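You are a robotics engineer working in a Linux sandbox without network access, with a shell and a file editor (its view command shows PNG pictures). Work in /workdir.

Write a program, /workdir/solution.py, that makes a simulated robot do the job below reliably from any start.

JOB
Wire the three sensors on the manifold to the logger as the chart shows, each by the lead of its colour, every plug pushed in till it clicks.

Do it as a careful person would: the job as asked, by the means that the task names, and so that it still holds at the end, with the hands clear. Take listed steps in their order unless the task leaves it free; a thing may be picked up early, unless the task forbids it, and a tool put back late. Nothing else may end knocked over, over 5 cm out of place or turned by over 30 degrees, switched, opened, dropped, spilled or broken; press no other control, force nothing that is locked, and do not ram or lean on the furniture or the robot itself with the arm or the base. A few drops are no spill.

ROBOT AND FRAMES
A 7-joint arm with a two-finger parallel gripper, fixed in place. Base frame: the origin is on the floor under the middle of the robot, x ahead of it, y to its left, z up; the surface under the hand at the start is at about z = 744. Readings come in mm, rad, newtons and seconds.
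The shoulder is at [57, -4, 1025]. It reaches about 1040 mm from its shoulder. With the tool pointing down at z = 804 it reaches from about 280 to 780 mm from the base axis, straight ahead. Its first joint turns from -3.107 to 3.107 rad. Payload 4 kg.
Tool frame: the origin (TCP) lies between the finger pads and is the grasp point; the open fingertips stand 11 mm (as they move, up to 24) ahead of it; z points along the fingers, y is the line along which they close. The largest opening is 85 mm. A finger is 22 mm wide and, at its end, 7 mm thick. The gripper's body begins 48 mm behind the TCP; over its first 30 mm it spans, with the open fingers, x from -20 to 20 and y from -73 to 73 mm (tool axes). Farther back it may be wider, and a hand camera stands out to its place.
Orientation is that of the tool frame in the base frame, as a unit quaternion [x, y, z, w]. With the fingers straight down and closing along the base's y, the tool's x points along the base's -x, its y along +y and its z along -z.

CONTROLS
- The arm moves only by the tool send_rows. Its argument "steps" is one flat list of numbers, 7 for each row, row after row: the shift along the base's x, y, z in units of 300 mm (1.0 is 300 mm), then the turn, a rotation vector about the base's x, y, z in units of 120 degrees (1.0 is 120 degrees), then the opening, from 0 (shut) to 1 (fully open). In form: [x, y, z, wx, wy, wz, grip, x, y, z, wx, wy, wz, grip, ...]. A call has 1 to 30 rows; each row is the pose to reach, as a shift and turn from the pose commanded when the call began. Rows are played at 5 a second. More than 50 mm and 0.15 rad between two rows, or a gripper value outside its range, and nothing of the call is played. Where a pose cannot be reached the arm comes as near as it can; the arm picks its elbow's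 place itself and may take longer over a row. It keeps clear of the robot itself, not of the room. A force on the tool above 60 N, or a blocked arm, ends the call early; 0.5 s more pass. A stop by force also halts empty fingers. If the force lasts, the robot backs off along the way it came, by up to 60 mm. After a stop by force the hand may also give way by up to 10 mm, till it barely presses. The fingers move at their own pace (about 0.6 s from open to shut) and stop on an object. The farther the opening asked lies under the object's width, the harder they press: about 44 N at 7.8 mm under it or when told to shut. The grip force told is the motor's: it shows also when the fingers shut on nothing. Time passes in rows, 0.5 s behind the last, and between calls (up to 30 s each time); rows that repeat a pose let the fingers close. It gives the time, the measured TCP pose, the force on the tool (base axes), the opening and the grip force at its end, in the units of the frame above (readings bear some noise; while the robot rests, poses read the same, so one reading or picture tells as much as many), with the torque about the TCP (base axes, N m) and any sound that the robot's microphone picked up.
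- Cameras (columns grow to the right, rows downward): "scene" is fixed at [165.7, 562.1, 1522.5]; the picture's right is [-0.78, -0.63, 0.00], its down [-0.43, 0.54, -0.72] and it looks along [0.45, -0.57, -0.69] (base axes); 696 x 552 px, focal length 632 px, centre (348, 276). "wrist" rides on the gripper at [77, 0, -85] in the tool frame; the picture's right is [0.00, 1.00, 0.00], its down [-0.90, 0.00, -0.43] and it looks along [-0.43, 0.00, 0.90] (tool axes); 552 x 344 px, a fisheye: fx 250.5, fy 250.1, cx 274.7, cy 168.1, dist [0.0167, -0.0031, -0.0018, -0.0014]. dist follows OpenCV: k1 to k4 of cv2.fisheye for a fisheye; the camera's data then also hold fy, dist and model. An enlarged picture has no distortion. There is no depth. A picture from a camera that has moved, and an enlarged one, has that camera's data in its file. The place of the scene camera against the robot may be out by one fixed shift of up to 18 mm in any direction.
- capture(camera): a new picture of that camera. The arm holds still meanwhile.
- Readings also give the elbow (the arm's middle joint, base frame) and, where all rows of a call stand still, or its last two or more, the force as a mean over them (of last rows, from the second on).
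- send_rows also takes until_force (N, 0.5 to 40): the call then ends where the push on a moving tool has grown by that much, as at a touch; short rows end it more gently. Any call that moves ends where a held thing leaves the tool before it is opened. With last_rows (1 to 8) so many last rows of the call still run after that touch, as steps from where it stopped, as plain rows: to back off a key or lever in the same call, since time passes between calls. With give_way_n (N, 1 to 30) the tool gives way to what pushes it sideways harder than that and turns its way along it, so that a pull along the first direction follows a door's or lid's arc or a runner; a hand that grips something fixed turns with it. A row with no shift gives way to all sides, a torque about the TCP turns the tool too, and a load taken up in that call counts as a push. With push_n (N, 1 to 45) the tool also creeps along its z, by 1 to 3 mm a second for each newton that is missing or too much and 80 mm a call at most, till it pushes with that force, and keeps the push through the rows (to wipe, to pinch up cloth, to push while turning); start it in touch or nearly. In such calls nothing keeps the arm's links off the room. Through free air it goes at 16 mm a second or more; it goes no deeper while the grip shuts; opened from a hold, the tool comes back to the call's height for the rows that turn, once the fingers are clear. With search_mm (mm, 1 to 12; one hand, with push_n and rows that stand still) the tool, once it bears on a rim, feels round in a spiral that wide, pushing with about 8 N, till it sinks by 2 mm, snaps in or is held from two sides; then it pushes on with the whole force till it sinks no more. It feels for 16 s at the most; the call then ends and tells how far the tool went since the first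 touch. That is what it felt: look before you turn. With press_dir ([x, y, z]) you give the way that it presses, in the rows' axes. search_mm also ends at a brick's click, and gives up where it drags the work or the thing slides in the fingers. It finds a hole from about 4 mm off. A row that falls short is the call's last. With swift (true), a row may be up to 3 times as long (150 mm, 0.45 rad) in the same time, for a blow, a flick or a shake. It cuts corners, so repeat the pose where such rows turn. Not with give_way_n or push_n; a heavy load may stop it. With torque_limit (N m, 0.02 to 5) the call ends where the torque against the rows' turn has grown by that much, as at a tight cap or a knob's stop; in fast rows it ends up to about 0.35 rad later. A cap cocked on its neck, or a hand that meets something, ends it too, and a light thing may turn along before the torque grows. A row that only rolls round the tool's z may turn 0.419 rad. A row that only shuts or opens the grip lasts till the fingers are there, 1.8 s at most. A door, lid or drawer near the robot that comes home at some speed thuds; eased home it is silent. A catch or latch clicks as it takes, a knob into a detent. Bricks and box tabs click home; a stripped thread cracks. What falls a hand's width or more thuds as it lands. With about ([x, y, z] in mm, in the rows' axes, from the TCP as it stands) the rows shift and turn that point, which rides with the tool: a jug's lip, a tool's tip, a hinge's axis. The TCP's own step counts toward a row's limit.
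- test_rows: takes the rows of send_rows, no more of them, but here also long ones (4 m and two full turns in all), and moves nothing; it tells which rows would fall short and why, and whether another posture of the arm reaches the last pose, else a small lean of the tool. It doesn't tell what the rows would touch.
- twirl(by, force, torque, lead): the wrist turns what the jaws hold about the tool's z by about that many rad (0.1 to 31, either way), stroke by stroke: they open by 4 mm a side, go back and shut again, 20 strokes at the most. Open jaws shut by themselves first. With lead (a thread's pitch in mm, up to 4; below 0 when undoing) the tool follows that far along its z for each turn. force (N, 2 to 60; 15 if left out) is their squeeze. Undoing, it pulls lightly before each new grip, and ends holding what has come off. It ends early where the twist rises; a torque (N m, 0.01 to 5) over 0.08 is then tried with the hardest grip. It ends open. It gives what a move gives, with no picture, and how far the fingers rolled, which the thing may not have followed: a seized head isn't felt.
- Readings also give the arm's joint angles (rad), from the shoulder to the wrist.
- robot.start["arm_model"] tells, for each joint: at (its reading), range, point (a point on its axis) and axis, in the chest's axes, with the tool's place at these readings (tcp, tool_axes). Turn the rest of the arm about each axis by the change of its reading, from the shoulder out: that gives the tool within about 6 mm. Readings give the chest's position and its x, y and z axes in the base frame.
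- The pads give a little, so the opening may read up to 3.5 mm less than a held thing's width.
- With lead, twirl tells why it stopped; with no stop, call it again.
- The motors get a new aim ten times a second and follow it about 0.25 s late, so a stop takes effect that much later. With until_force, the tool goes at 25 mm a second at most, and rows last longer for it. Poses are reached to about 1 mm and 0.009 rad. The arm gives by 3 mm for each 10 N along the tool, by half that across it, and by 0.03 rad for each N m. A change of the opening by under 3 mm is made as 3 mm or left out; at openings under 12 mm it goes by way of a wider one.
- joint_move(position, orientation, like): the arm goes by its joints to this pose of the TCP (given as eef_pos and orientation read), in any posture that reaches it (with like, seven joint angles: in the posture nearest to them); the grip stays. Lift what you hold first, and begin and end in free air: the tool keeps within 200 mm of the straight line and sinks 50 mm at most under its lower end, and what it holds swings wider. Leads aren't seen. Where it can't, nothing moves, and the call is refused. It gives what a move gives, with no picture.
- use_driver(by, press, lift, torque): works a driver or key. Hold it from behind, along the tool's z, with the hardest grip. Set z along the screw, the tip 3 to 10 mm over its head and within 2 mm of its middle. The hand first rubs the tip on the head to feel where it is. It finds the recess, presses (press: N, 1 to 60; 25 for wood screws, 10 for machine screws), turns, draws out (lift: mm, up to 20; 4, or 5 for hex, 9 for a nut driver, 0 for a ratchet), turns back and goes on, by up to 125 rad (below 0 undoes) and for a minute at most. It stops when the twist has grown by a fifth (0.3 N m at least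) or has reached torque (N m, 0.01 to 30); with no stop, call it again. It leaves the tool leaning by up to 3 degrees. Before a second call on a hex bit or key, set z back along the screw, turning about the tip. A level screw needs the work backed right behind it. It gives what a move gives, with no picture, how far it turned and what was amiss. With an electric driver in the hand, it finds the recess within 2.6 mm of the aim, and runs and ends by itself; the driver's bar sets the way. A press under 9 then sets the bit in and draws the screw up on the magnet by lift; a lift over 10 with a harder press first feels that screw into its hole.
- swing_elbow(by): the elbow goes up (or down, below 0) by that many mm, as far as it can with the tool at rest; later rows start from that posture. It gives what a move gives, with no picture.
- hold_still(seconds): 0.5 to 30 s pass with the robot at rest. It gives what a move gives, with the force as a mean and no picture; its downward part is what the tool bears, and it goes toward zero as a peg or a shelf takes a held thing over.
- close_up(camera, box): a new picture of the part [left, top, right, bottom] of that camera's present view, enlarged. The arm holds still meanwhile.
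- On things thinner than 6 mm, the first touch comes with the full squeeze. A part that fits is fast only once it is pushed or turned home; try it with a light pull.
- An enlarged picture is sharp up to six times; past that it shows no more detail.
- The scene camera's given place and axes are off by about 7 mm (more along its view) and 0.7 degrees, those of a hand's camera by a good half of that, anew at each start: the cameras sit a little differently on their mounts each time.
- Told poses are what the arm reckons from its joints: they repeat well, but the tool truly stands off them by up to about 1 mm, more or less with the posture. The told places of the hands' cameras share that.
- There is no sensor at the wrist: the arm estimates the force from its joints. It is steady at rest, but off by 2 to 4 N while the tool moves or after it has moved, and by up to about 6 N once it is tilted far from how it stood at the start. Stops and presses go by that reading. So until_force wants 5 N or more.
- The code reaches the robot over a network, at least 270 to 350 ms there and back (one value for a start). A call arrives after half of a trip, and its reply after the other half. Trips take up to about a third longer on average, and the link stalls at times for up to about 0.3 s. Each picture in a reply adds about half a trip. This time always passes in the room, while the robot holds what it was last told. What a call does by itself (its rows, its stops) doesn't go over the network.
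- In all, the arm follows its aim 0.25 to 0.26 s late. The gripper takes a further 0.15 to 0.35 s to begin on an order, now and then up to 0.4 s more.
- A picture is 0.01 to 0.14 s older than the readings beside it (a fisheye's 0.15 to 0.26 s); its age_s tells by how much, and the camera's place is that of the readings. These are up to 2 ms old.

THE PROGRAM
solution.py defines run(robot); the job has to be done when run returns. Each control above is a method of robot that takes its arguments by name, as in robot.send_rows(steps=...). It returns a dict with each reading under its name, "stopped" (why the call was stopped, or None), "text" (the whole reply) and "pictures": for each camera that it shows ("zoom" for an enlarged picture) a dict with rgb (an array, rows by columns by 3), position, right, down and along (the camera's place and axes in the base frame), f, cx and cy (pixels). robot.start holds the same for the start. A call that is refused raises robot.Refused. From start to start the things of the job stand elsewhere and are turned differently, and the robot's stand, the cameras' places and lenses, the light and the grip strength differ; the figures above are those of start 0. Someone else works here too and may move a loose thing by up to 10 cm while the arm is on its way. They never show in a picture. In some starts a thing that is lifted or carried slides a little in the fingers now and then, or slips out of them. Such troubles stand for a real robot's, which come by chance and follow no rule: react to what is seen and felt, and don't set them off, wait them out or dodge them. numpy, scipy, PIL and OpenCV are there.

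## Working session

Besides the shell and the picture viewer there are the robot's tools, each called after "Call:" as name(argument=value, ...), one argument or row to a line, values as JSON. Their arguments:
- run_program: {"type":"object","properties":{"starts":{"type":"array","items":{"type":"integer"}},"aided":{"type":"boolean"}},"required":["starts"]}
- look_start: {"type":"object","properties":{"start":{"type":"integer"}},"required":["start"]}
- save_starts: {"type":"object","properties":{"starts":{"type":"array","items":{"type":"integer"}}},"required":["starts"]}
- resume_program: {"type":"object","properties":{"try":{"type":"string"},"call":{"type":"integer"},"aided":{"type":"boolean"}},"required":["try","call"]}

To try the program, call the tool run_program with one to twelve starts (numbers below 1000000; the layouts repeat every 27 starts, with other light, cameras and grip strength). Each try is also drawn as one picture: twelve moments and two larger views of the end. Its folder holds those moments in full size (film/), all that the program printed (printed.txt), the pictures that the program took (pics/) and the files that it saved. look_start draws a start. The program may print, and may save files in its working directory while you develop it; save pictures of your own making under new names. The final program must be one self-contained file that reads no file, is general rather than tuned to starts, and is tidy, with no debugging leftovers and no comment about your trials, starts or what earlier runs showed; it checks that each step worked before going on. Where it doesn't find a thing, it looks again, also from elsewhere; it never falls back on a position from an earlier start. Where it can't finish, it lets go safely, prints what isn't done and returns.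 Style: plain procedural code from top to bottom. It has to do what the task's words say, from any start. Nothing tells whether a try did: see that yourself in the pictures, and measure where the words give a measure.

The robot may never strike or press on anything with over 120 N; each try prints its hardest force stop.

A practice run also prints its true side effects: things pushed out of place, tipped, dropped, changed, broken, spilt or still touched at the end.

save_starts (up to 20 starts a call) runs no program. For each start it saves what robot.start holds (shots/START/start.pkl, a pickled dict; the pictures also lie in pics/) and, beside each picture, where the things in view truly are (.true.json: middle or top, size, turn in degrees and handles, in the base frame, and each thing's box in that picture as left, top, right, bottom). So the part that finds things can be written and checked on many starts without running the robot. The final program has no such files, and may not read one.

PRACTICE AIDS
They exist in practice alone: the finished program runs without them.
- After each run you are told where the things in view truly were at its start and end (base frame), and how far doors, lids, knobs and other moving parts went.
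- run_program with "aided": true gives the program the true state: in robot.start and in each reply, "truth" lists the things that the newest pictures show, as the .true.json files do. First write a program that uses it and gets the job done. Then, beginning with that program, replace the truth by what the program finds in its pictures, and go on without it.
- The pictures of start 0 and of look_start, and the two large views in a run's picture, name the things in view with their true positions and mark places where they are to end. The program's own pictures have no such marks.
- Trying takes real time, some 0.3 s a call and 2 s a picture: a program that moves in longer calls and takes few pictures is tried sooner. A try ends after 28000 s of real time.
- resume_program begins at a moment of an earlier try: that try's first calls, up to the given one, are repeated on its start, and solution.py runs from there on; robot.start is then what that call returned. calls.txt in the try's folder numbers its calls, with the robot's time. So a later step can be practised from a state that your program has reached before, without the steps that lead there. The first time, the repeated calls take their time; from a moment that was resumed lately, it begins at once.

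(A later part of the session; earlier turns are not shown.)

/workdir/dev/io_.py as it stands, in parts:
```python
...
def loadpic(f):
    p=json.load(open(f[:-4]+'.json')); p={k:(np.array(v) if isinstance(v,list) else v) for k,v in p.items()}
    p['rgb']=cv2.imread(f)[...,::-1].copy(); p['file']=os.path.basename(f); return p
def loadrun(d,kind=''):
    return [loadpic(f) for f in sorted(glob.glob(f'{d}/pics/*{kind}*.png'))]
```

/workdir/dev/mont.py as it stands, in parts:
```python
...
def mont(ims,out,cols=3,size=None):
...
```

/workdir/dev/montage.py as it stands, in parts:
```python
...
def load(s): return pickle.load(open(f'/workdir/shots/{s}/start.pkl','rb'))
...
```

```bash
mkdir -p /workdir/src; cd /workdir/src; cat > 10_head.py <<'E'
"""Wire the three sensors on the manifold to the logger as the chart shows.

The hand's camera finds the sockets, reads the chart and measures each plug. Every plug is
taken by its sides, lined up with its socket in one picture, and pushed in till it snaps.
Lengths are in mm, angles in rad, forces in N.
"""
from itertools import combinations, permutations

import cv2
import numpy as np
from scipy.optimize import least_squares
from scipy.spatial.transform import Rotation

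UP = np.array([0.0, 0.0, 1.0])
BENCH_GUESS = 744.0      # stated height of the bench, used only until it has been measured
SOCKET_HEIGHT = 41.0     # of the sockets' axes over the bench, roughly
FULL_OPENING = 85.0
FINGERTIP = 24.0         # how far the nearly shut fingertips stand ahead of the TCP

# Hue range (degrees) and least saturation of each lead, and the mix of R, G and B that is
# high on the lead and low on bench, fingers and fittings.
COLOURS = {
    "red": {"hue": (-25, 22), "saturation": 0.55, "mix": (1.0, -1.15, 0.0)},
    "yellow": {"hue": (30, 62), "saturation": 0.66, "mix": (0.6, 0.4, -1.45)},
    "blue": {"hue": (195, 240), "saturation": 0.45, "mix": (-1.0, 0.0, 1.0)},
}

# Shapes of the plugs at size 1, with x from the cord to the tip. A part is the convex hull of
# its sections, each (x, half width, half height, corner radius).
PLUGS = {
    "flat": {
        "parts": [
            [(-26.5, 3.0, 3.0, 3.0), (-12.5, 5.0, 5.0, 5.0)],
            [(-12.5, 12.9, 9.7, 0.3), (-12.1, 13.9, 10.7, 1.2), (-11.0, 14.4, 11.2, 1.7),
             (12.5, 14.4, 11.2, 1.7), (13.6, 13.9, 10.7, 1.2), (14.0, 12.9, 9.7, 0.3)],
        ],
        "width": 30.0, "height": 22.4, "shoulder": 14.0, "tip": 26.5,
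        "hold": -1.0, "leans": (0.35, 0.5, 0.2),
    },
    "round": {
        "parts": [
            [(-25.5, 3.0, 3.0, 3.0), (-12.5, 5.0, 5.0, 5.0)],
            [(-12.5, 7.4, 7.4, 7.4), (-11.5, 8.2, 8.2, 8.2), (4.0, 8.2, 8.2, 8.2)],
            [(2.5, 8.2, 8.2, 8.2), (4.5, 8.9, 8.9, 8.9), (15.0, 8.9, 8.9, 8.9), (16.0, 8.0, 8.0, 8.0)],
        ],
        "width": 18.0, "height": 18.0, "shoulder": 16.0, "tip": 26.0,
        "hold": -1.0, "leans": (0.2, 0.3, 0.1),
    },
}


# ---------------------------------------------------------------- geometry

def unit(vector):
    return vector / np.linalg.norm(vector)


def ahead(heading):
    return np.array([np.cos(heading), np.sin(heading), 0.0])


def left(heading):
    return np.array([-np.sin(heading), np.cos(heading), 0.0])


def heading_of(vector):
    return np.arctan2(vector[1], vector[0])


def tool_rotation(heading, lean):
    """Fingers down and leaning forward along the heading, with the camera behind them."""
    return Rotation.from_euler("ZY", [heading, np.pi - lean])


def project(picture, points):
    offset = np.asarray(points, float) - picture["position"]
    x, y, z = offset @ picture["right"], offset @ picture["down"], offset @ picture["along"]
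    if "dist" in picture:
        radius = np.maximum(np.hypot(x, y), 1e-9)
        angle = np.arctan2(radius, z)
        scale = angle * np.polyval([*picture["dist"][::-1], 1.0], angle ** 2) / radius
    else:
        scale = 1.0 / np.maximum(z, 1e-3)
    return np.stack([picture["cx"] + picture["f"] * x * scale,
                     picture["cy"] + picture.get("fy", picture["f"]) * y * scale], -1)


def camera_axes(picture):
    return np.array([picture["right"], picture["down"], picture["along"]]).T


def camera_rays(picture, pixels):
    """Rays through pixels of an undistorted picture, in the camera's own axes."""
    flat = (np.asarray(pixels, float) - [picture["cx"], picture["cy"]]) / picture["f"]
    return np.concatenate([flat, np.ones_like(flat[..., :1])], -1)


def onto_plane(picture, pixels, point, normal=UP):
    rays = camera_rays(picture, pixels) @ camera_axes(picture).T
    return picture["position"] + rays * ((point - picture["position"]) @ normal / (rays @ normal))[..., None]


def pixels_per_mm(picture, point):
    return picture["f"] / ((point - picture["position"]) @ picture["along"])


def sample(image, pixels, outside=0):
    pixels = np.asarray(pixels, np.float32)
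    return cv2.remap(image, pixels[..., 0], pixels[..., 1], cv2.INTER_LINEAR, borderValue=outside)


def plane_grid(middle, across, down, half_width, half_height, step):
    columns = np.arange(-half_width, half_width + step / 2, step)
    rows = np.arange(-half_height, half_height + step / 2, step)
    return middle + columns[None, :, None] * across + rows[:, None, None] * down


def grey(picture):
    return picture["rgb"].astype(np.float32).mean(2)


def colour_masks(picture):
    smooth = cv2.GaussianBlur(picture["rgb"].astype(np.float32) / 255, (0, 0), 0.8)
    hue, saturation, value = cv2.split(cv2.cvtColor(smooth, cv2.COLOR_RGB2HSV))
    hue = (hue + 60) % 360 - 60
    return {name: ((hue > c["hue"][0]) & (hue < c["hue"][1]) & (saturation > c["saturation"])
                   & (value > 0.16)).astype(np.uint8) for name, c in COLOURS.items()}


# ---------------------------------------------------------------- arm and camera

def new_arm(robot):
    """What is known of the arm: its last readings, and the hand's camera in the tool frame."""
    arm = {"robot": robot, "grip": 1.0, "mount_error": np.zeros(6)}
    note(arm, robot.start)
    wrist = robot.start["pictures"]["wrist"]
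    arm["lens"] = wrist
    arm["camera_at"] = arm["rot"].inv().apply(wrist["position"] - arm["pos"])
    arm["camera_axes"] = arm["rot"].inv().as_matrix() @ camera_axes(wrist)
    return arm


def note(arm, reply):
    arm["pos"] = np.array(reply["eef_pos"], float)
    arm["rot"] = Rotation.from_quat(reply["orientation"])
    arm["opening"] = reply["opening"]
    return reply


def move(arm, pos, rot=None, step=40.0, **options):
    """Go straight to a pose, in rows of at most the given length."""
    rot = arm["rot"] if rot is None else rot
    while True:
        shift = pos - arm["pos"]
        turn = (rot * arm["rot"].inv()).as_rotvec()
        count = int(max(1, np.ceil(np.linalg.norm(shift) / step), np.ceil(np.linalg.norm(turn) / 0.12)))
        parts = [min(1.0, row / count) for row in range(1, min(count, 29) + 2)]
        rows = [[*(shift * part / 300), *(turn * part / np.radians(120)), arm["grip"]] for part in parts]
        before = arm["pos"]
        reply = note(arm, arm["robot"].send_rows(steps=np.ravel(rows).tolist(), **options))
        if parts[-1] == 1.0 or reply["stopped"] or np.linalg.norm(arm["pos"] - before) < step:
            return reply


def set_opening(arm, opening):
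    arm["grip"] = float(np.clip(opening / FULL_OPENING, 0, 1))
    return note(arm, arm["robot"].send_rows(steps=[0.0] * 6 + [arm["grip"]]))


def press(arm, direction, force, rows=6, **options):
    steps = ([0.0] * 6 + [arm["grip"]]) * rows
    return note(arm, arm["robot"].send_rows(steps=steps, push_n=force, press_dir=direction.tolist(), **options))


def free_the_wrist(arm, heading):
    """Take the posture in which the hand can turn far to both sides of the way it reaches."""
    for reach, height in ((540, 1100), (590, 1120), (500, 1150)):
        try:
            note(arm, arm["robot"].joint_move(
                position=(ahead(heading) * reach + UP * height).tolist(),
                orientation=tool_rotation(heading, 0.85).as_quat().tolist(),
                like=[heading - 1.2, 0.3, -1.5, 1.9, -2.0, -0.4, -1.0]))
            return True
        except arm["robot"].Refused:
            continue
    return False


def aim_camera(arm, target, heading, lean, distance, tilt=0.25):
    """Look at a target along a line that is tilted forward from the fingers, clear of them."""
    rot = tool_rotation(heading, lean)
    sight = np.array([-np.sin(tilt), 0.0, np.cos(tilt)])
    return move(arm, target - rot.apply(arm["camera_at"] + distance * sight), rot)


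def remounted(picture, error):
    """The picture with its camera shifted and turned by the error of the mount."""
    axes = camera_axes(picture)
    right, down, along = (axes @ Rotation.from_rotvec(error[3:]).as_matrix()).T
    return {**picture, "position": picture["position"] + axes @ error[:3],
            "right": right, "down": down, "along": along}


def zoom(arm, target, half_size):
    """An enlarged picture from the hand's camera, of so many mm to each side of a target."""
    right, down, along = (arm["rot"].as_matrix() @ arm["camera_axes"]).T
    view = remounted({**arm["lens"], "position": arm["pos"] + arm["rot"].apply(arm["camera_at"]),
                      "right": right, "down": down, "along": along}, arm["mount_error"])
    height, width = view["rgb"].shape[:2]
    half = view["f"] * np.arctan(half_size / np.linalg.norm(target - view["position"]))
    half = np.clip(half, 46, height / 2 - 1)
    u, v = np.clip(project(view, target), half, [width - 1 - half, height - 1 - half])
    box = [float(edge) for edge in (u - half, v - half, u + half, v + half)]
    return remounted(arm["robot"].close_up(camera="wrist", box=box)["pictures"]["zoom"], arm["mount_error"])


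E
cat > 20_sockets.py <<'E'
# ---------------------------------------------------------------- sockets

def find_rings(picture):
    """Middles of the logger's sockets: a dark hole in a light ring in a dark ring."""
    image = cv2.GaussianBlur(grey(picture), (0, 0), 0.7)
    paper = cv2.morphologyEx(image, cv2.MORPH_CLOSE, np.ones((61, 61), np.uint8))
    found = []
    for level in (0.62, 0.5, 0.72, 0.4):
        contours, tree = cv2.findContours((image < level * paper).astype(np.uint8),
                                          cv2.RETR_TREE, cv2.CHAIN_APPROX_NONE)
        for index, outer in enumerate(contours):
            ring = tree[0][index][2]
            hole = tree[0][ring][2] if ring >= 0 else -1
            if hole < 0 or len(outer) < 40 or min(len(contours[ring]), len(contours[hole])) < 12:
                continue
            middle, (short, long), _ = cv2.fitEllipse(outer)
            area = cv2.contourArea(outer)
            inner = np.array([cv2.fitEllipse(contours[k])[0] for k in (ring, hole)])
            if (abs(area / (np.pi * short * long / 4) - 1) < 0.04 and short > 0.35 * long
                    and 0.12 < cv2.contourArea(contours[hole]) / area < 0.42
                    and np.abs(inner - middle).max() < 0.07 * long
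                    and all(np.linalg.norm(inner[0] - other) > 6 for other in found)):
                found.append(inner[0])
    return found


def thin_lines(image, width):
    """How much brighter than its surroundings each pixel of a thin line is."""
    ground = cv2.morphologyEx(image, cv2.MORPH_OPEN, np.ones((width, width), np.uint8))
    return np.log((image + 10) / (ground + 10))


def find_rims(picture):
    """Middles of the sensors' sockets: a dark rectangle inside a thin light rim."""
    image = cv2.GaussianBlur(grey(picture), (0, 0), 0.7)
    lines = thin_lines(image, 11)
    found = []
    for level in (0.5, 0.35, 0.25, 0.18, 0.13):
        contours, tree = cv2.findContours((lines > level).astype(np.uint8), cv2.RETR_CCOMP, cv2.CHAIN_APPROX_NONE)
        for index, contour in enumerate(contours):
            area = cv2.contourArea(contour)
            if tree[0][index][3] < 0 or area < 600:
                continue
            hull = cv2.convexHull(contour)
            corners = cv2.approxPolyDP(hull, 0.03 * cv2.arcLength(hull, True), True)
            if len(corners) != 4 or abs(cv2.contourArea(corners) / area - 1) > 0.12:
                continue
            a, b, c, d = np.c_[corners[:, 0], np.ones(4)]
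            crossing = np.cross(np.cross(a, c), np.cross(b, d))
            middle = crossing[:2] / crossing[2]
            if (image[int(middle[1]), int(middle[0])] < 0.55 * np.percentile(image, 80)
                    and all(np.linalg.norm(middle - other) > 8 for other in found)):
                found.append(middle)
    return found


def find_sockets(picture, kind):
    return find_rims(picture) if kind == "flat" else find_rings(picture)


def row_of_three(points):
    """The three points that best form an evenly spaced row, from the robot's left to its right."""
    best, least = None, 9.0
    for trio in combinations(points, 3):
        for middle in range(3):
            first, last = (trio[k] for k in range(3) if k != middle)
            bend = np.linalg.norm((first + last) / 2 - trio[middle])
            if bend < least and 90 < np.linalg.norm(first - last) < 290:
                best, least = np.array([first, trio[middle], last]), bend
    if best is not None and np.cross(best[2], best[0])[2] < 0:
        best = best[::-1]
    return best


def row_heading(row):
    """The way in which plugs go into a row of sockets."""
    return heading_of(row[0] - row[2]) - np.pi / 2


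def search_row(arm, kind, place, heading):
    """Look for a row of sockets round a place, from one viewpoint after another."""
    for forward, aside, turn in ((0, 0, 0), (0, 0, 0.4), (0, 0, -0.4), (-90, 0, 0), (90, 0, 0),
                                 (0, 220, 0), (0, -220, 0), (0, 440, 0), (0, -440, 0)):
        target = place + ahead(heading) * forward + left(heading) * aside
        aim_camera(arm, target, heading + turn, 0.62, 330)
        points = []
        for offset in (0, 115, -115):
            picture = zoom(arm, target + left(heading + turn) * offset, 90)
            points += [onto_plane(picture, pixel, place) for pixel in find_sockets(picture, kind)]
            row = row_of_three(points)
            if row is not None:
                return row
    return None


def triangulate(rows, sights):
    """The sockets' places and the error of the camera's mount that best explain all sights."""
    kinds = list(rows)

    def misfit(x):
        places = x[6:].reshape(-1, 3, 3)
        misses = []
        for kind, index, picture, pixel in sights:
            camera = remounted(picture, x[:6])
            ray = unit(camera_axes(camera) @ camera_rays(camera, pixel))
            misses.append(np.cross(places[kinds.index(kind), index] - camera["position"], ray))
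        return np.r_[np.ravel(misses) / 0.3, x[:3] / 3.0, x[3:6] / 0.005, (x[6:] - guess[6:]) / 30.0]

    guess = np.r_[np.zeros(6), np.ravel(list(rows.values()))]
    fit = least_squares(misfit, guess, loss="soft_l1", x_scale="jac")
    misses = np.linalg.norm(fit.fun[:3 * len(sights)].reshape(-1, 3), axis=1) * 0.3
    return dict(zip(kinds, fit.x[6:].reshape(-1, 3, 3))), fit.x[:6], misses


def face_patch(picture, middle, heading, half_width, half_height, step):
    """A part of an upright face, as seen squarely from the front."""
    grid = plane_grid(middle, -left(heading), -UP, half_width, half_height, step)
    return sample(grey(picture), project(picture, grid))


def measure_sockets(arm, rough):
    """Sight each socket from several sides. This also calibrates the hand's camera."""
    rows, sights = dict(rough), []
    for kind in rough:
        seen = np.zeros(3, int)
        views = ((0, 0.7), (0.45, 0.45), (-0.45, 0.45), (0, 0.3), (0.25, 0.8), (-0.25, 0.8))
        for number, (turn, lean) in enumerate(views):
            if number >= 3 and seen.min() >= 3:
                break
            aim_camera(arm, rows[kind][1], row_heading(rows[kind]) + turn, lean, 235)
            for index, place in enumerate(rows[kind]):
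                picture = zoom(arm, place, 45)
                expected = project(picture, place)
                pixels = sorted(find_sockets(picture, kind), key=lambda p: np.linalg.norm(p - expected))
                if pixels and np.linalg.norm(pixels[0] - expected) < 22 * pixels_per_mm(picture, place):
                    sights.append((kind, index, picture, pixels[0]))
                    seen[index] += 1
        if seen.min() < 2:
            return None
    rows, arm["mount_error"], misses = triangulate(rows, sights)
    print(f"sockets measured: {len(sights)} sights, worst miss {misses.max():.2f} mm, "
          f"camera off by {arm['mount_error'][:3].round(1)} mm")

    sockets = []
    for kind, row in rows.items():
        for index, place in enumerate(row):
            views = [remounted(s[2], arm["mount_error"]) for s, miss in zip(sights, misses)
                     if s[:2] == (kind, index) and miss < 1.5]
            if len(views) < 2:
                return None
            sockets.append({"kind": kind, "at": place, "heading": row_heading(row), "views": views})
    return sockets


E
cat > 30_chart.py <<'E'
# ---------------------------------------------------------------- chart and labels

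def glyphs(ink):
    """The characters in an upright patch of ink, from left to right, each scaled to a square."""
    count, labels, stats, _ = cv2.connectedComponentsWithStats(ink.astype(np.uint8))
    height, width = ink.shape
    inner = [k for k in range(1, count) if stats[k, 0] > 0 and stats[k, 1] > 0
             and stats[k, 0] + stats[k, 2] < width and stats[k, 1] + stats[k, 3] < height]
    tallest = max((stats[k, 3] for k in inner), default=0)
    found = []
    for k in sorted(inner, key=lambda k: stats[k, 0]):
        x, y, w, h = stats[k, :4]
        if h > 0.7 * tallest and h > 0.25 * height:
            square = cv2.resize((labels[y:y + h, x:x + w] == k).astype(np.float32), (24, 24),
                                interpolation=cv2.INTER_AREA)
            square = cv2.GaussianBlur(square, (0, 0), 0.8).ravel()
            found.append(unit(square - square.mean() + 1e-6))
    return found


def read_label(socket):
    """The last character of a socket's label: dark under a sensor's, light over the logger's."""
    for view in socket["views"]:
        if socket["kind"] == "flat":
            patch = face_patch(view, socket["at"] - UP * 24, socket["heading"], 16, 11, 0.2)
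            paper = cv2.morphologyEx(patch, cv2.MORPH_CLOSE, np.ones((31, 31), np.uint8))
            characters, wanted = glyphs(patch < 0.6 * paper), 2
        else:
            patch = face_patch(view, socket["at"] + UP * 23, socket["heading"], 15, 13, 0.2)
            paper = cv2.morphologyEx(patch, cv2.MORPH_CLOSE, np.ones((61, 61), np.uint8))
            characters, wanted = glyphs(patch > 0.6 * paper), 1
        if len(characters) == wanted:
            return characters[-1]
    return None


def read_chart(picture):
    """For each colour, the characters on the dark plates at the two ends of its line."""
    upright = {**picture, "rgb": np.ascontiguousarray(picture["rgb"][::-1, ::-1])}
    if picture["down"][2] < 0:
        upright = picture
    image = grey(upright)
    paper = cv2.morphologyEx(image, cv2.MORPH_CLOSE, np.ones((71, 71), np.uint8))
    chart = {}
    for colour, mask in colour_masks(upright).items():
        count, labels, stats, _ = cv2.connectedComponentsWithStats(mask)
        for k in np.flatnonzero(stats[1:, 2] > 70) + 1:
            points = np.argwhere(labels == k)[:, ::-1].astype(float)
            middle = points.mean(0)
            _, spread, (way, _) = np.linalg.svd(points - middle, full_matrices=False)
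            way = way * np.sign(way[0])
            length = spread[0] * np.sqrt(12 / len(points))
            if spread[1] > 0.1 * spread[0] or way[0] < 0.8:
                continue
            ends = {}
            for side in (-1, 1):
                grid = plane_grid(middle + side * way * 0.7 * length, way, np.array([-way[1], way[0]]),
                                  0.25 * length, 0.17 * length, length / 400)
                characters = glyphs(sample(image, grid, 255) > 0.6 * sample(paper, grid, 255))
                if len(characters) in (1, 2):
                    ends["flat" if len(characters) == 2 else "round"] = characters[-1]
            if len(ends) == 2:
                chart[colour] = ends
    return chart


def match_labels(chart, sockets):
    """The socket of each plug, by matching the chart's characters with the sockets' labels."""
    wiring = {}
    for kind in PLUGS:
        row = [socket for socket in sockets if socket["kind"] == kind]
        labels = [read_label(socket) for socket in row]
        if sum(label is None for label in labels) > 1:
            return None
        scores = sorted((np.mean([chart[colour][kind] @ labels[k] for colour, k in zip(COLOURS, order)
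                                  if labels[k] is not None]), order) for order in permutations(range(3)))
        if scores[-1][0] < 0.6 or scores[-1][0] - scores[-2][0] < 0.05:
            return None
        wiring.update({(colour, kind): row[k] for colour, k in zip(COLOURS, scores[-1][1])})
    return wiring


def find_wiring(arm, sockets, heading):
    """Read the chart that stands behind the sockets, from one viewpoint after another."""
    places = np.array([socket["at"] for socket in sockets])
    middle = (places[0] + places[-1]) / 2 + ahead(heading) * 200 + UP * 200
    chart = {}
    for aside, raised, turn in ((0, 0, 0), (0, 60, 0), (120, 30, 0), (-120, 30, 0), (0, 0, 0.3), (0, 0, -0.3)):
        target = middle + left(heading) * aside + UP * raised
        aim_camera(arm, target, heading + turn, 0.95, 500, tilt=0.22)
        chart.update(read_chart(zoom(arm, target, 270)))
        wiring = match_labels(chart, sockets) if len(chart) == len(COLOURS) else None
        if wiring:
            return wiring
    return None


E
cat > 40_plugs.py <<'E'
# ---------------------------------------------------------------- plugs

def part_points(sections):
    angles = np.radians(np.arange(7.5, 360, 15))
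    cos, sin = np.cos(angles), np.sin(angles)
    return np.concatenate([np.c_[np.full(len(angles), x), np.sign(cos) * (w - r) + r * cos,
                                 np.sign(sin) * (h - r) + r * sin] for x, w, h, r in sections])


def on_plug(plug, points):
    """Where points of the plug's model lie in the base frame."""
    return plug["at"] + np.asarray(points, float) @ plug["rot"].as_matrix().T * plug["size"]


def plug_heading(plug):
    return heading_of(plug["rot"].apply([1, 0, 0]))


def outline(picture, plug):
    """Points of the model that lie on its outline in a picture, with their outward normals."""
    hulls, points, normals, owners = [], [], [], []
    for number, sections in enumerate(PLUGS[plug["kind"]]["parts"]):
        corners = part_points(sections)
        pixels = project(picture, on_plug(plug, corners)).astype(np.float32)
        order = cv2.convexHull(pixels, clockwise=False, returnPoints=False).ravel()
        hulls.append(pixels[order])
        order = np.r_[order, order[0]]
        sides = np.diff(pixels[order], axis=0)
        walked = np.r_[0, np.cumsum(np.linalg.norm(sides, axis=1))]
        stops = np.arange(0, walked[-1], max(1.5, 0.6 * pixels_per_mm(picture, plug["at"])))
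        side = sides[np.searchsorted(walked, stops, "right") - 1]
        points.append(np.stack([np.interp(stops, walked, corners[order, k]) for k in range(3)], 1))
        normals.append(np.c_[side[:, 1], -side[:, 0]] / np.linalg.norm(side, axis=1, keepdims=True))
        owners += [number] * len(stops)
    points, normals = np.concatenate(points), np.concatenate(normals)
    pixels = project(picture, on_plug(plug, points))
    margin = 0.3 * pixels_per_mm(picture, plug["at"])
    free = [all(number == owner or cv2.pointPolygonTest(hull, pixel.tolist(), True) < -margin
                for number, hull in enumerate(hulls)) for pixel, owner in zip(pixels, owners)]
    return points[free], normals[free]


def nearest_edges(image, pixels, normals, reach, scale):
    """How far along each normal the lead's colour falls off most steeply, and how steeply."""
    offsets = np.arange(-reach * scale - 1, reach * scale + 1.1, 0.5)
    profiles = sample(image, pixels[:, None] + offsets[None, :, None] * normals[:, None], np.nan)
    fall = np.nan_to_num(profiles[:, :-2] - profiles[:, 2:])
    best = np.clip(fall.argmax(1), 1, fall.shape[1] - 2)
    before, peak, after = (fall[np.arange(len(best)), best + k] for k in (-1, 0, 1))
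    between = np.clip(0.5 * (after - before) / np.maximum(2 * peak - before - after, 1e-6), -1, 1)
    return (offsets[best + 1] + 0.5 * between) / scale, peak


def shifted(plug, change):
    """The plug moved along and turned about its own axes, and changed in size."""
    return {**plug, "at": plug["at"] + plug["rot"].apply(change[:3]),
            "rot": plug["rot"] * Rotation.from_rotvec(change[3:6]), "size": plug["size"] + change[6]}


def fit_plug(pictures, guess, leeway, reaches=(5, 3, 2, 1.2, 0.8, 0.8)):
    """Fit the model's outline to the plug's edges. Leeway tells how far the guess may be off:
    along x, y and z, about them, and in size. "fit" is the least share of edges that agree."""
    mix = np.array(COLOURS[guess["colour"]]["mix"], np.float32)
    images = [cv2.GaussianBlur(p["rgb"].astype(np.float32) @ mix, (0, 0), 1.2) for p in pictures]
    change, leeway = np.zeros(7), np.asarray(leeway, float)
    for reach in reaches:
        plug = shifted(guess, change)
        matrix, misses, shares = [np.diag(1 / leeway)], [-change / leeway], []
        for picture, image in zip(pictures, images):
            points, normals = outline(picture, plug)
            scale = pixels_per_mm(picture, plug["at"])
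            pixels = project(picture, on_plug(plug, points))
            miss, strength = nearest_edges(image, pixels, normals, max(reach, 2.5 / scale), scale)
            sharp = strength > max(0.2 * np.percentile(strength, 80), 2.0)
            moved = [project(picture, on_plug(shifted(guess, change + 1e-3 * e), points)) for e in np.eye(7)]
            slopes = np.stack([((m - pixels) * normals).sum(1) / (1e-3 * scale) for m in moved], 1)
            weight = sharp / np.sqrt(1 + (miss / (0.3 * reach)) ** 2) / 0.6
            matrix.append(slopes * weight[:, None])
            misses.append(miss * weight)
            shares.append(np.mean(sharp & (np.abs(miss) < 0.4 + 1 / scale)))
        change = change + np.linalg.lstsq(np.concatenate(matrix), np.concatenate(misses), rcond=None)[0]
    return {**shifted(guess, change), "fit": min(shares)}


def silhouette(picture, plug, parts):
    mask = np.zeros(picture["rgb"].shape[:2], np.uint8)
    for sections in parts:
        pixels = np.clip(project(picture, on_plug(plug, part_points(sections))), -2000, 2000)
        cv2.fillConvexPoly(mask, cv2.convexHull((pixels * 8).astype(np.int32)), 1, shift=3)
    return mask


def lying_plug(picture, mask, colour, place, bench):
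    """The kind and pose of a plug on the bench that best cover a thick spot of a colour mask."""
    stub = [(-36.0, 1.5, 1.5, 1.5), (-26.0, 2.0, 2.0, 2.0)]
    u, v = project(picture, place)
    near = cv2.circle(np.zeros_like(mask), (int(u), int(v)), int(32 * pixels_per_mm(picture, place)), 1, -1) & mask
    best, most = None, 0.0
    for kind, shape in PLUGS.items():
        level = UP * (bench + shape["height"] / 2)
        middle = onto_plane(picture, (u, v), level)
        for heading in np.radians(np.arange(0, 360, 15)):
            for along in (0, -4):
                plug = {"colour": colour, "kind": kind, "size": 1.03, "at": middle + ahead(heading) * along,
                        "rot": Rotation.from_euler("z", heading)}
                drawn = silhouette(picture, plug, shape["parts"] + [stub])
                overlap = np.count_nonzero(drawn & mask) / np.count_nonzero(drawn | near)
                if overlap > most:
                    best, most = plug, overlap
    if most < 0.5:
        return None
    plug = fit_plug([picture], best, (6, 6, 1.5, 0.02, 0.04, 0.3, 0.03))
    return plug if plug["fit"] > 0.55 else None


def plugs_in(picture, bench, colours=COLOURS):
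    """All plugs that lie on the bench in a picture."""
    height, width = picture["rgb"].shape[:2]
    masks = colour_masks(picture)
    coloured = np.any(list(masks.values()), 0).astype(np.uint8)
    middle = onto_plane(picture, (width / 2, height / 2), UP * (bench + 10))
    grid = plane_grid(middle, ahead(0), left(0), 320, 320, 1.0)
    pixels = project(picture, grid)
    found = []
    for colour in colours:
        above = sample(masks[colour], pixels)
        bridged = cv2.morphologyEx(above, cv2.MORPH_CLOSE, np.ones((9, 9), np.uint8))
        above |= bridged & cv2.dilate(sample(coloured, pixels), np.ones((3, 3), np.uint8))
        thickness = cv2.distanceTransform(above, cv2.DIST_L2, 5)
        count, labels, stats, _ = cv2.connectedComponentsWithStats((thickness > 5.5).astype(np.uint8))
        for k in range(1, count):
            if 12 < stats[k, 4] < 1500 and stats[k, 2:4].max() < 60:
                place = np.average(grid[labels == k], 0, thickness[labels == k] - 5)
                plug = lying_plug(picture, masks[colour], colour, place, bench)
                if plug:
                    found.append({**plug, "picture": picture})
    return found


def survey(arm, middle, heading, bench):
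    """Look down on the bench round a place, and return the best sight of each plug."""
    middle = np.array([middle[0], middle[1], bench])
    aim_camera(arm, middle, heading, 0.1, 470, tilt=0.17)
    plugs = {}
    for aside in (0, 245, -245):
        for plug in plugs_in(zoom(arm, middle + left(heading) * aside, 185), bench):
            name = (plug["colour"], plug["kind"])
            if name not in plugs or plug["fit"] > plugs[name]["fit"]:
                plugs[name] = plug
    return plugs


def middle_of_leads(scene):
    """Roughly where the leads lie, from the colours that the scene camera sees within reach."""
    coloured = np.any(list(colour_masks(scene).values()), 0)
    pixels = np.argwhere(coloured)[:, ::-1]
    pixels = pixels[camera_rays(scene, pixels) @ camera_axes(scene)[2] < -0.05]
    places = onto_plane(scene, pixels, UP * (BENCH_GUESS + 10))
    reach = np.hypot(places[:, 0], places[:, 1])
    places = places[(reach > 250) & (reach < 780)]
    if len(places) < 50:
        return None
    headings = np.percentile(np.arctan2(places[:, 1], places[:, 0]), [4, 96])
    return ahead(headings.mean()) * 510 + UP * BENCH_GUESS


E
cat > 90_look.py <<'E'
def run(robot):
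    import pickle, time
    arm = new_arm(robot)
    middle = middle_of_leads(robot.start["pictures"]["scene"])
    heading = heading_of(middle)
    print("middle", middle.round(), free_the_wrist(arm, heading))
    t=time.process_time()
    plugs = survey(arm, middle, heading, BENCH_GUESS)
    print('cpu',time.process_time()-t)
    for n,p in plugs.items(): print(n, p['at'].round(1), round(np.degrees(plug_heading(p))-90), round(p['size'],3), round(p['fit'],2))
    groups = {kind: np.mean([p["at"] for p in plugs.values() if p["kind"] == kind], 0) for kind in PLUGS}
    heading = heading_of(groups["flat"] - groups["round"]) - np.pi / 2
    rough = {}
    for kind in ('round','flat'):
        place = groups[kind] + ahead(heading) * 120; place[2] = BENCH_GUESS + SOCKET_HEIGHT
        rough[kind] = search_row(arm, kind, place, heading)
        print(kind, None if rough[kind] is None else ((rough[kind][1]-place)@np.array([ahead(heading),left(heading)]).T).round(), np.degrees(row_heading(rough[kind])-heading).round())
    sockets = measure_sockets(arm, rough)
    for s in sockets: print(s['kind'], s['at'].round(1), np.degrees(s['heading']).round(1), len(s['views']))
    heading = sockets[0]['heading']
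    pickle.dump({'sockets':[{k:v for k,v in s.items() if k!='views'} for s in sockets],'mount':arm['mount_error']},open('cal.pkl','wb'))
    wiring = find_wiring(arm, sockets, heading)
    print({k:[s is v for s in sockets].index(True) for k,v in wiring.items()})
E
cat > /workdir/mk.sh <<'E'
#!/bin/bash
cd /workdir/src; cat 10_head.py 20_sockets.py 30_chart.py 40_plugs.py $@ > ../solution.py
E
chmod +x /workdir/mk.sh; /workdir/mk.sh 90_look.py; cd /workdir/dev; cat > t5.py <<'E'
import sys; sys.path.insert(0,'/workdir')
from solution import *; from io_ import *; from montage import load; import json,time
for s in range(27):
    d=load(s); T=json.load(open(f'/workdir/shots/{s}/pics/000_scene.true.json'))['things']
    c=np.array([t['centre'] for t in T if 'plug' in t['name']]); m=middle_of_leads(d['pictures']['scene']); h=heading_of(m)
    r=(c-m)@np.array([ahead(h),left(h)]).T
    print(s,r.min(0).round(),r.max(0).round(),end=' | ')
print()
X=np.array([-2.65,3.15,-4.01,0,0,0])
for f in ('003','004','035'):
    p=remounted(loadpic(f'/workdir/runs/005_start0/pics/{f}_zoom.png'),X); t=time.time()
    for q in plugs_in(p,744): print(q['colour'],q['kind'],q['at'].round(1),round(np.degrees(plug_heading(q))-90),round(q['size'],3),round(q['fit'],2))
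    print(time.time()-t)
c=read_chart(loadpic('/workdir/runs/005_start0/pics/008_zoom.png')); print({k:list(v) for k,v in c.items()})
E
python3 t5.py
```

```text
0 [-21. -49.] [ 85. 561.] | 1 [ -58. -221.] [212. 266.] | 2 [ -87. -260.] [129. 267.] | 3 [ -72. -320.] [100. 268.] | 4 [-168. -200.] [156. 255.] | 5 [-106.  -82.] [ 52. 520.] | 6 [-108. -230.] [186. 269.] | 7 [ -70. -269.] [178. 303.] | 8 [-55. -99.] [ 98. 504.] | 9 [ -94. -312.] [216. 257.] | 10 [ -76. -255.] [167. 258.] | 11 [-84. -81.] [ 90. 446.] | 12 [ -54. -291.] [171. 184.] | 13 [  12. -274.] [ 84. 274.] | 14 [ -59. -299.] [165. 271.] | 15 [ -66. -107.] [ 60. 448.] | 16 [  35. -325.] [242. 160.] | 17 [  37. -206.] [142. 343.] | 18 [-133. -246.] [151. 261.] | 19 [  23. -169.] [137. 402.] | 20 [  17. -185.] [177. 379.] | 21 [  32. -115.] [132. 492.] | 22 [ -63. -132.] [ 36. 452.] | 23 [-78. -66.] [ 92. 428.] | 24 [ -45. -248.] [132. 298.] | 25 [-109. -205.] [180. 255.] | 26 [ -47. -308.] [103. 242.] | 
red round [ 470.6 -152.1  752.9] -116 1.002 0.76
yellow round [602.9 -37.2 752.6] -52 0.974 1.0
blue round [576.4  53.9 752.7] -70 0.979 0.78
0.178328275680542
red flat [652.1 429.3 755. ] -97 1.001 0.99
yellow flat [620.  312.1 755. ] -88 1.002 1.0
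blue flat [578.6 198.3 755.1] -104 1.015 0.99
0.21694064140319824
yellow flat [621.1 312.1 755. ] -89 1.008 0.96
yellow round [847.  422.5 753.8] -222 1.094 0.56
blue flat [579.9 198.5 755.1] -105 1.023 0.88
0.30464911460876465
{'red': ['flat', 'round'], 'yellow': ['flat', 'round'], 'blue': ['flat', 'round']}
```

```bash
cd /workdir; python3 - <<'E'
import re
s=open('src/40_plugs.py').read()
a=s.index('def middle_of_leads')
s=s[:a]+'''def middle_of_leads(scene):
    """Roughly where the leads lie: the thin coloured things that the scene camera sees in reach."""
    places = []
    for mask in colour_masks(scene).values():
        count, labels = cv2.connectedComponents(mask)
        thickness = cv2.distanceTransform(mask, cv2.DIST_L2, 3)
        for k in range(1, count):
            pixels = np.argwhere(labels == k)[:, ::-1]
            if len(pixels) < 40 or (camera_rays(scene, pixels) @ camera_axes(scene)[2]).max() > -0.05:
                continue
            points = onto_plane(scene, pixels, UP * (BENCH_GUESS + 10))
            radius = thickness[labels == k].max() / pixels_per_mm(scene, points.mean(0))
            if radius < 22 and 250 < np.median(np.hypot(points[:, 0], points[:, 1])) < 760:
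                places.extend(points)
    if not places:
        return None
    places = np.array(places)
    heading = np.percentile(np.arctan2(places[:, 1], places[:, 0]), [4, 96]).mean()
    return ahead(heading) * np.percentile(places @ ahead(heading), 70) + UP * BENCH_GUESS


'''
open('src/40_plugs.py','w').write(s)
E
./mk.sh 90_look.py; cd dev; python3 t5.py | head -1
```

```text
0 [-159. -234.] [127. 308.] | 1 [ -82. -220.] [187. 267.] | 2 [-202. -260.] [ 13. 267.] | 3 [ -14. -321.] [160. 266.] | 4 [-200. -193.] [115. 269.] | 5 [-256. -217.] [ -4. 335.] | 6 [-257. -230.] [ 36. 269.] | 7 [-156. -269.] [ 91. 303.] | 8 [-60. -98.] [ 93. 505.] | 9 [-295. -312.] [ 15. 257.] | 10 [-221. -256.] [ 23. 257.] | 11 [-235. -200.] [ 17. 283.] | 12 [   5. -286.] [226. 191.] | 13 [ -26. -276.] [ 46. 272.] | 14 [ -27. -299.] [197. 271.] | 15 [-129. -135.] [ 29. 413.] | 16 [ -66. -270.] [100. 232.] | 17 [-106. -209.] [  1. 340.] | 18 [-101. -244.] [181. 264.] | 19 [-106. -187.] [ 28. 379.] | 20 [ -21. -160.] [112. 411.] | 21 [-121.  -80.] [-29. 530.] | 22 [ -33. -134.] [ 69. 450.] | 23 [ -65. -235.] [ 71. 269.] | 24 [-122. -259.] [ 65. 284.] | 25 [-216. -209.] [ 76. 250.] | 26 [ -60. -308.] [ 91. 241.] | 
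```

```bash
cd /workdir; python3 - <<'E'
s=open('src/40_plugs.py').read()
a=s.index('def middle_of_leads')
s=s[:a]+'''def middle_of_leads(scene):
    """Roughly where the leads lie: the thin coloured things that the scene camera sees in reach."""
    headings, reaches = [], []
    for mask in colour_masks(scene).values():
        count, labels = cv2.connectedComponents(mask)
        thickness = cv2.distanceTransform(mask, cv2.DIST_L2, 3)
        places = []
        for k in range(1, count):
            pixels = np.argwhere(labels == k)[:, ::-1]
            if len(pixels) < 40 or (camera_rays(scene, pixels) @ camera_axes(scene)[2]).max() > -0.05:
                continue
            points = onto_plane(scene, pixels, UP * (BENCH_GUESS + 10))
            radius = thickness[labels == k].max() / pixels_per_mm(scene, points.mean(0))
            if radius < 22 and 250 < np.median(np.hypot(points[:, 0], points[:, 1])) < 760:
                places.extend(points)
        if places:
            places = np.array(places)
            headings.append(np.percentile(np.arctan2(places[:, 1], places[:, 0]), [4, 96]).mean())
            reaches.append(np.median(np.hypot(places[:, 0], places[:, 1])))
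    if not headings:
        return None
    return ahead(np.median(headings)) * np.clip(np.median(reaches), 480, 600) + UP * BENCH_GUESS


'''
open('src/40_plugs.py','w').write(s)
E
./mk.sh 90_look.py; cd dev; python3 t5.py | head -1
```

```text
0 [-168. -235.] [118. 307.] | 1 [ -59. -228.] [218. 254.] | 2 [-175. -252.] [ 34. 278.] | 3 [ -43. -268.] [ 90. 326.] | 4 [-213. -201.] [113. 253.] | 5 [-248. -213.] [ -2. 342.] | 6 [-197. -230.] [ 96. 269.] | 7 [-163. -274.] [ 90. 298.] | 8 [-187. -215.] [ 84. 336.] | 9 [-159. -275.] [101. 320.] | 10 [-166. -254.] [ 76. 259.] | 11 [-211. -192.] [ 34. 295.] | 12 [   5. -221.] [168. 276.] | 13 [ -44. -261.] [ 36. 287.] | 14 [ -48. -307.] [184. 261.] | 15 [-201. -222.] [ 54. 288.] | 16 [ -32. -268.] [133. 233.] | 17 [ -66. -268.] [ 75. 278.] | 18 [-138. -236.] [136. 275.] | 19 [-64. -41.] [-23. 541.] | 20 [ -56. -229.] [151. 320.] | 21 [ -53. -189.] [102. 403.] | 22 [-193. -227.] [ 32. 321.] | 23 [ -65. -217.] [ 74. 287.] | 24 [ -93. -226.] [ 66. 324.] | 25 [-203. -215.] [ 95. 242.] | 26 [ -22. -304.] [125. 246.] | 
```

Call:
run_program(
  starts=[0,3,14,25],
)

```text
start 0: the program crashed; ended at 60 s after 43 calls; force stops 0; side effects: none; picture: runs/009_start0/film.png
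truly, at the start (base frame, mm): red calibration lead middle [435.0, 183.0, 744.0]; red sensor plug middle [652.0, 430.0, 755.0], turned -100.0 degrees; red logger plug middle [467.0, -154.0, 753.0], turned -117.0 degrees; yellow calibration lead middle [512.0, 114.0, 747.0]; yellow sensor plug middle [619.0, 313.0, 755.0], turned -89.0 degrees; yellow logger plug middle [601.0, -38.0, 753.0], turned -52.0 degrees; blue calibration lead middle [495.0, 127.0, 750.0]; blue sensor plug middle [577.0, 198.0, 756.0], turned -105.0 degrees; blue logger plug middle [575.0, 53.0, 753.0], turned -70.0 degrees
truly, at the end (base frame, mm): red calibration lead middle [435.0, 183.0, 744.0]; red sensor plug middle [652.0, 430.0, 755.0], turned -100.0 degrees; red logger plug middle [467.0, -154.0, 753.0], turned -117.0 degrees; yellow calibration lead middle [512.0, 114.0, 747.0]; yellow sensor plug middle [619.0, 313.0, 755.0], turned -89.0 degrees; yellow logger plug middle [601.0, -38.0, 753.0], turned -52.0 degrees; blue calibration lead middle [495.0, 127.0, 750.0]; blue sensor plug middle [577.0, 198.0, 756.0], turned -105.0 degrees; blue logger plug middle [575.0, 53.0, 753.0], turned -70.0 degrees
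middle [590. 107. 744.] True
cpu 0.6203127230000001
('yellow', 'round') [600.3 -33.6 752.7] -52 0.97 1.0
('yellow', 'flat') [617.2 311.7 755. ] -88 0.989 1.0
('blue', 'round') [574.2  56.6 752.7] -70 0.98 1.0
('blue', 'flat') [576.5 199.2 755. ] -105 1.005 1.0
('red', 'flat') [649.2 427.5 755. ] -98 0.988 1.0
('red', 'round') [ 469.7 -147.2  752.7] -116 0.982 0.97
round [  3. -18.] 6.0
Traceback (most recent call last):
  File "solution.py", line 660, in run
    print(kind, None if rough[kind] is None else ((rough[kind][1]-place)@np.array([ahead(heading),left(heading)]).T).round(), np.degrees(row_heading(rough[kind])-heading).round())
                                                                                                                                         ~~~~~~~~~~~^^^^^^^^^^^^^
  File "solution.py", line 293, in row_heading
    return heading_of(row[0] - row[2]) - np.pi / 2
                      ~~~^^^
TypeError: 'NoneType' object is not subscriptable

start 3: the program crashed; ended at 65 s after 53 calls; force stops 0; side effects: none; picture: runs/009_start3/film.png
truly, at the start (base frame, mm): red calibration lead middle [180.0, 413.0, 742.0]; red sensor plug middle [-26.0, 666.0, 750.0], turned -3.0 degrees; red logger plug middle [486.0, 363.0, 747.0], turned -35.0 degrees; yellow calibration lead middle [208.0, 372.0, 743.0]; yellow sensor plug middle [171.0, 561.0, 750.0], turned -67.0 degrees; yellow logger plug middle [401.0, 313.0, 748.0], turned -20.0 degrees; blue calibration lead middle [315.0, 397.0, 742.0]; blue sensor plug middle [272.0, 529.0, 750.0], turned -16.0 degrees; blue logger plug middle [412.0, 421.0, 747.0], turned -6.0 degrees
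truly, at the end (base frame, mm): red calibration lead middle [180.0, 413.0, 742.0]; red sensor plug middle [-26.0, 666.0, 750.0], turned -3.0 degrees; red logger plug middle [486.0, 363.0, 747.0], turned -35.0 degrees; yellow calibration lead middle [208.0, 372.0, 743.0]; yellow sensor plug middle [171.0, 561.0, 750.0], turned -67.0 degrees; yellow logger plug middle [401.0, 313.0, 748.0], turned -20.0 degrees; blue calibration lead middle [315.0, 397.0, 742.0]; blue sensor plug middle [272.0, 529.0, 750.0], turned -16.0 degrees; blue logger plug middle [412.0, 421.0, 747.0], turned -6.0 degrees
middle [229. 449. 744.] True
cpu 0.466744316
('yellow', 'flat') [169.1 563.1 755.1] -66 1.014 0.98
('blue', 'round') [406.7 423.  752.8] -6 0.988 1.0
('blue', 'flat') [268.1 531.4 755.1] -16 1.02 1.0
('red', 'flat') [-25.8 668.3 755.1] -4 1.019 0.99
('red', 'round') [479.5 366.2 752.8] -35 0.998 0.99
('yellow', 'round') [395.4 316.6 752.8] -19 0.987 1.0
round [-61. -10.] -1.0
flat [-56. -14.] -1.0
sockets measured: 20 sights, worst miss 0.22 mm, camera off by [-3.5 -2.9 -1.9] mm
round [418.2 451.  779. ] 51.8 3
round [474.  407.3 779. ] 51.8 3
round [529.5 363.5 779.1] 51.8 3
flat [105.  694.7 780.9] 51.8 3
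flat [190.3 626.9 781.8] 51.8 4
flat [275.3 560.8 781.4] 51.8 4
Traceback (most recent call last):
  File "solution.py", line 666, in run
    print({k:[s is v for s in sockets].index(True) for k,v in wiring.items()})
                                                              ^^^^^^^^^^^^
AttributeError: 'NoneType' object has no attribute 'items'

start 14: the program ran to its end; ended at 52 s after 37 calls; force stops 0; side effects: none; picture: runs/009_start14/film.png
truly, at the start (base frame, mm): red calibration lead middle [384.0, 153.0, 738.0]; red sensor plug middle [487.0, 438.0, 746.0], turned -84.0 degrees; red logger plug middle [520.0, -150.0, 745.0], turned -107.0 degrees; yellow calibration lead middle [434.0, 224.0, 738.0]; yellow sensor plug middle [586.0, 386.0, 746.0], turned -105.0 degrees; yellow logger plug middle [489.0, 9.0, 745.0], turned -105.0 degrees; blue calibration lead middle [433.0, 209.0, 738.0]; blue sensor plug middle [529.0, 291.0, 746.0], turned -108.0 degrees; blue logger plug middle [470.0, 67.0, 745.0], turned -120.0 degrees
truly, at the end (base frame, mm): red calibration lead middle [384.0, 153.0, 738.0]; red sensor plug middle [487.0, 438.0, 746.0], turned -84.0 degrees; red logger plug middle [520.0, -150.0, 745.0], turned -107.0 degrees; yellow calibration lead middle [434.0, 224.0, 738.0]; yellow sensor plug middle [586.0, 386.0, 746.0], turned -105.0 degrees; yellow logger plug middle [489.0, 9.0, 745.0], turned -105.0 degrees; blue calibration lead middle [433.0, 209.0, 738.0]; blue sensor plug middle [529.0, 291.0, 746.0], turned -108.0 degrees; blue logger plug middle [470.0, 67.0, 745.0], turned -120.0 degrees
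middle [469. 156. 744.] True
cpu 0.562821641
('yellow', 'round') [485.7  13.5 753. ] -104 1.025 1.0
('yellow', 'flat') [580.6 383.3 754.9] -103 0.981 1.0
('blue', 'round') [467.   70.9 753. ] -120 1.037 0.98
('blue', 'flat') [525.5 289.3 754.9] -107 0.987 1.0
('red', 'flat') [483.9 433.4 754.9] -83 0.985 0.99
('red', 'round') [ 517.3 -140.8  753. ] -107 1.036 0.98
round [27. 54.] 7.0
flat [-11.  23.] 6.0
sockets measured: 18 sights, worst miss 0.18 mm, camera off by [-0.9  0.8  0.5] mm
round [649.8  93.2 778.7] 0.5 3
round [650.5  19.5 778.4] 0.5 3
round [651.2 -54.3 778.3] 0.5 3
flat [651.1 485.2 775.9] 0.4 3
flat [652.2 379.5 775.4] 0.4 3
flat [652.4 273.9 775.8] 0.4 3
{('red', 'flat'): 3, ('yellow', 'flat'): 4, ('blue', 'flat'): 5, ('red', 'round'): 1, ('yellow', 'round'): 2, ('blue', 'round'): 0}

start 25: the program ran to its end; ended at 51 s after 37 calls; force stops 0; side effects: none; picture: runs/009_start25/film.png
truly, at the start (base frame, mm): red calibration lead middle [315.0, 330.0, 750.0]; red sensor plug middle [408.0, 612.0, 759.0], turned -109.0 degrees; red logger plug middle [441.0, 75.0, 757.0], turned -72.0 degrees; yellow calibration lead middle [386.0, 354.0, 751.0]; yellow sensor plug middle [426.0, 554.0, 759.0], turned -99.0 degrees; yellow logger plug middle [533.0, 134.0, 757.0], turned -114.0 degrees; blue calibration lead middle [423.0, 349.0, 751.0]; blue sensor plug middle [501.0, 451.0, 759.0], turned -96.0 degrees; blue logger plug middle [485.0, 213.0, 757.0], turned -118.0 degrees
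truly, at the end (base frame, mm): red calibration lead middle [315.0, 330.0, 750.0]; red sensor plug middle [408.0, 612.0, 759.0], turned -109.0 degrees; red logger plug middle [441.0, 75.0, 757.0], turned -72.0 degrees; yellow calibration lead middle [386.0, 354.0, 751.0]; yellow sensor plug middle [426.0, 554.0, 759.0], turned -99.0 degrees; yellow logger plug middle [533.0, 134.0, 757.0], turned -114.0 degrees; blue calibration lead middle [423.0, 349.0, 751.0]; blue sensor plug middle [501.0, 451.0, 759.0], turned -96.0 degrees; blue logger plug middle [485.0, 213.0, 757.0], turned -118.0 degrees
middle [479. 362. 744.] True
cpu 0.692599507
('yellow', 'round') [527.6 136.8 753. ] -114 1.014 0.99
('yellow', 'flat') [419.2 560.6 755.1] -96 1.011 0.98
('blue', 'round') [478.5 216.7 753. ] -118 1.016 1.0
('blue', 'flat') [495.4 457.  755.1] -95 1.021 1.0
('red', 'flat') [399.6 619.5 755. ] -108 1.002 0.93
('red', 'round') [434.7  76.6 752.9] -72 1.019 0.82
round [ -7. -15.] 6.0
flat [-43. -62.] 6.0
sockets measured: 18 sights, worst miss 0.27 mm, camera off by [-7.1  2.3  1.7] mm
round [579.7 202.8 789.5] 11.6 3
round [594.1 133.3 789.3] 11.6 3
round [608.3  63.7 789.4] 11.6 3
flat [501.4 591.6 788.5] 11.5 3
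flat [522.9 486.4 788.6] 11.5 3
flat [544.  381.6 789.2] 11.5 3
{('red', 'flat'): 3, ('yellow', 'flat'): 4, ('blue', 'flat'): 5, ('red', 'round'): 1, ('yellow', 'round'): 2, ('blue', 'round'): 0}
```

```bash
cd /workdir/dev; cat > t6.py <<'E'
import sys; sys.path.insert(0,'/workdir')
from solution import *; from io_ import *; from mont import mont
Z=loadrun('/workdir/runs/009_start0','zoom'); print([(p['file'][:3],round(p['f']),len(find_rims(p))) for p in Z])
Y=loadrun('/workdir/runs/009_start3','zoom'); print([(p['file'][:3],list(read_chart(p))) for p in Y[-6:]])
mont([Z[5]['rgb'][...,::-1],Z[6]['rgb'][...,::-1],Y[-6]['rgb'][...,::-1]],'v.png',3,480)
E
python3 t6.py
```

```text
[('004', 599, 0), ('005', 491, 0), ('006', 493, 0), ('009', 942, 0), ('011', 940, 0), ('012', 871, 0), ('013', 871, 0), ('016', 943, 0), ('017', 876, 0), ('018', 872, 0), ('020', 943, 0), ('021', 874, 0), ('022', 877, 0), ('025', 943, 0), ('026', 878, 0), ('027', 871, 0), ('030', 938, 0), ('031', 869, 0), ('032', 872, 0), ('034', 943, 0), ('035', 874, 0), ('036', 876, 0), ('039', 943, 0), ('040', 877, 0), ('041', 873, 0), ('044', 771, 0), ('045', 634, 0), ('046', 909, 0), ('050', 941, 0), ('051', 875, 0), ('052', 868, 0)]
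[('051', []), ('053', []), ('055', []), ('058', ['red', 'yellow', 'blue']), ('060', ['red', 'yellow', 'blue']), ('062', ['red', 'yellow', 'blue'])]
```

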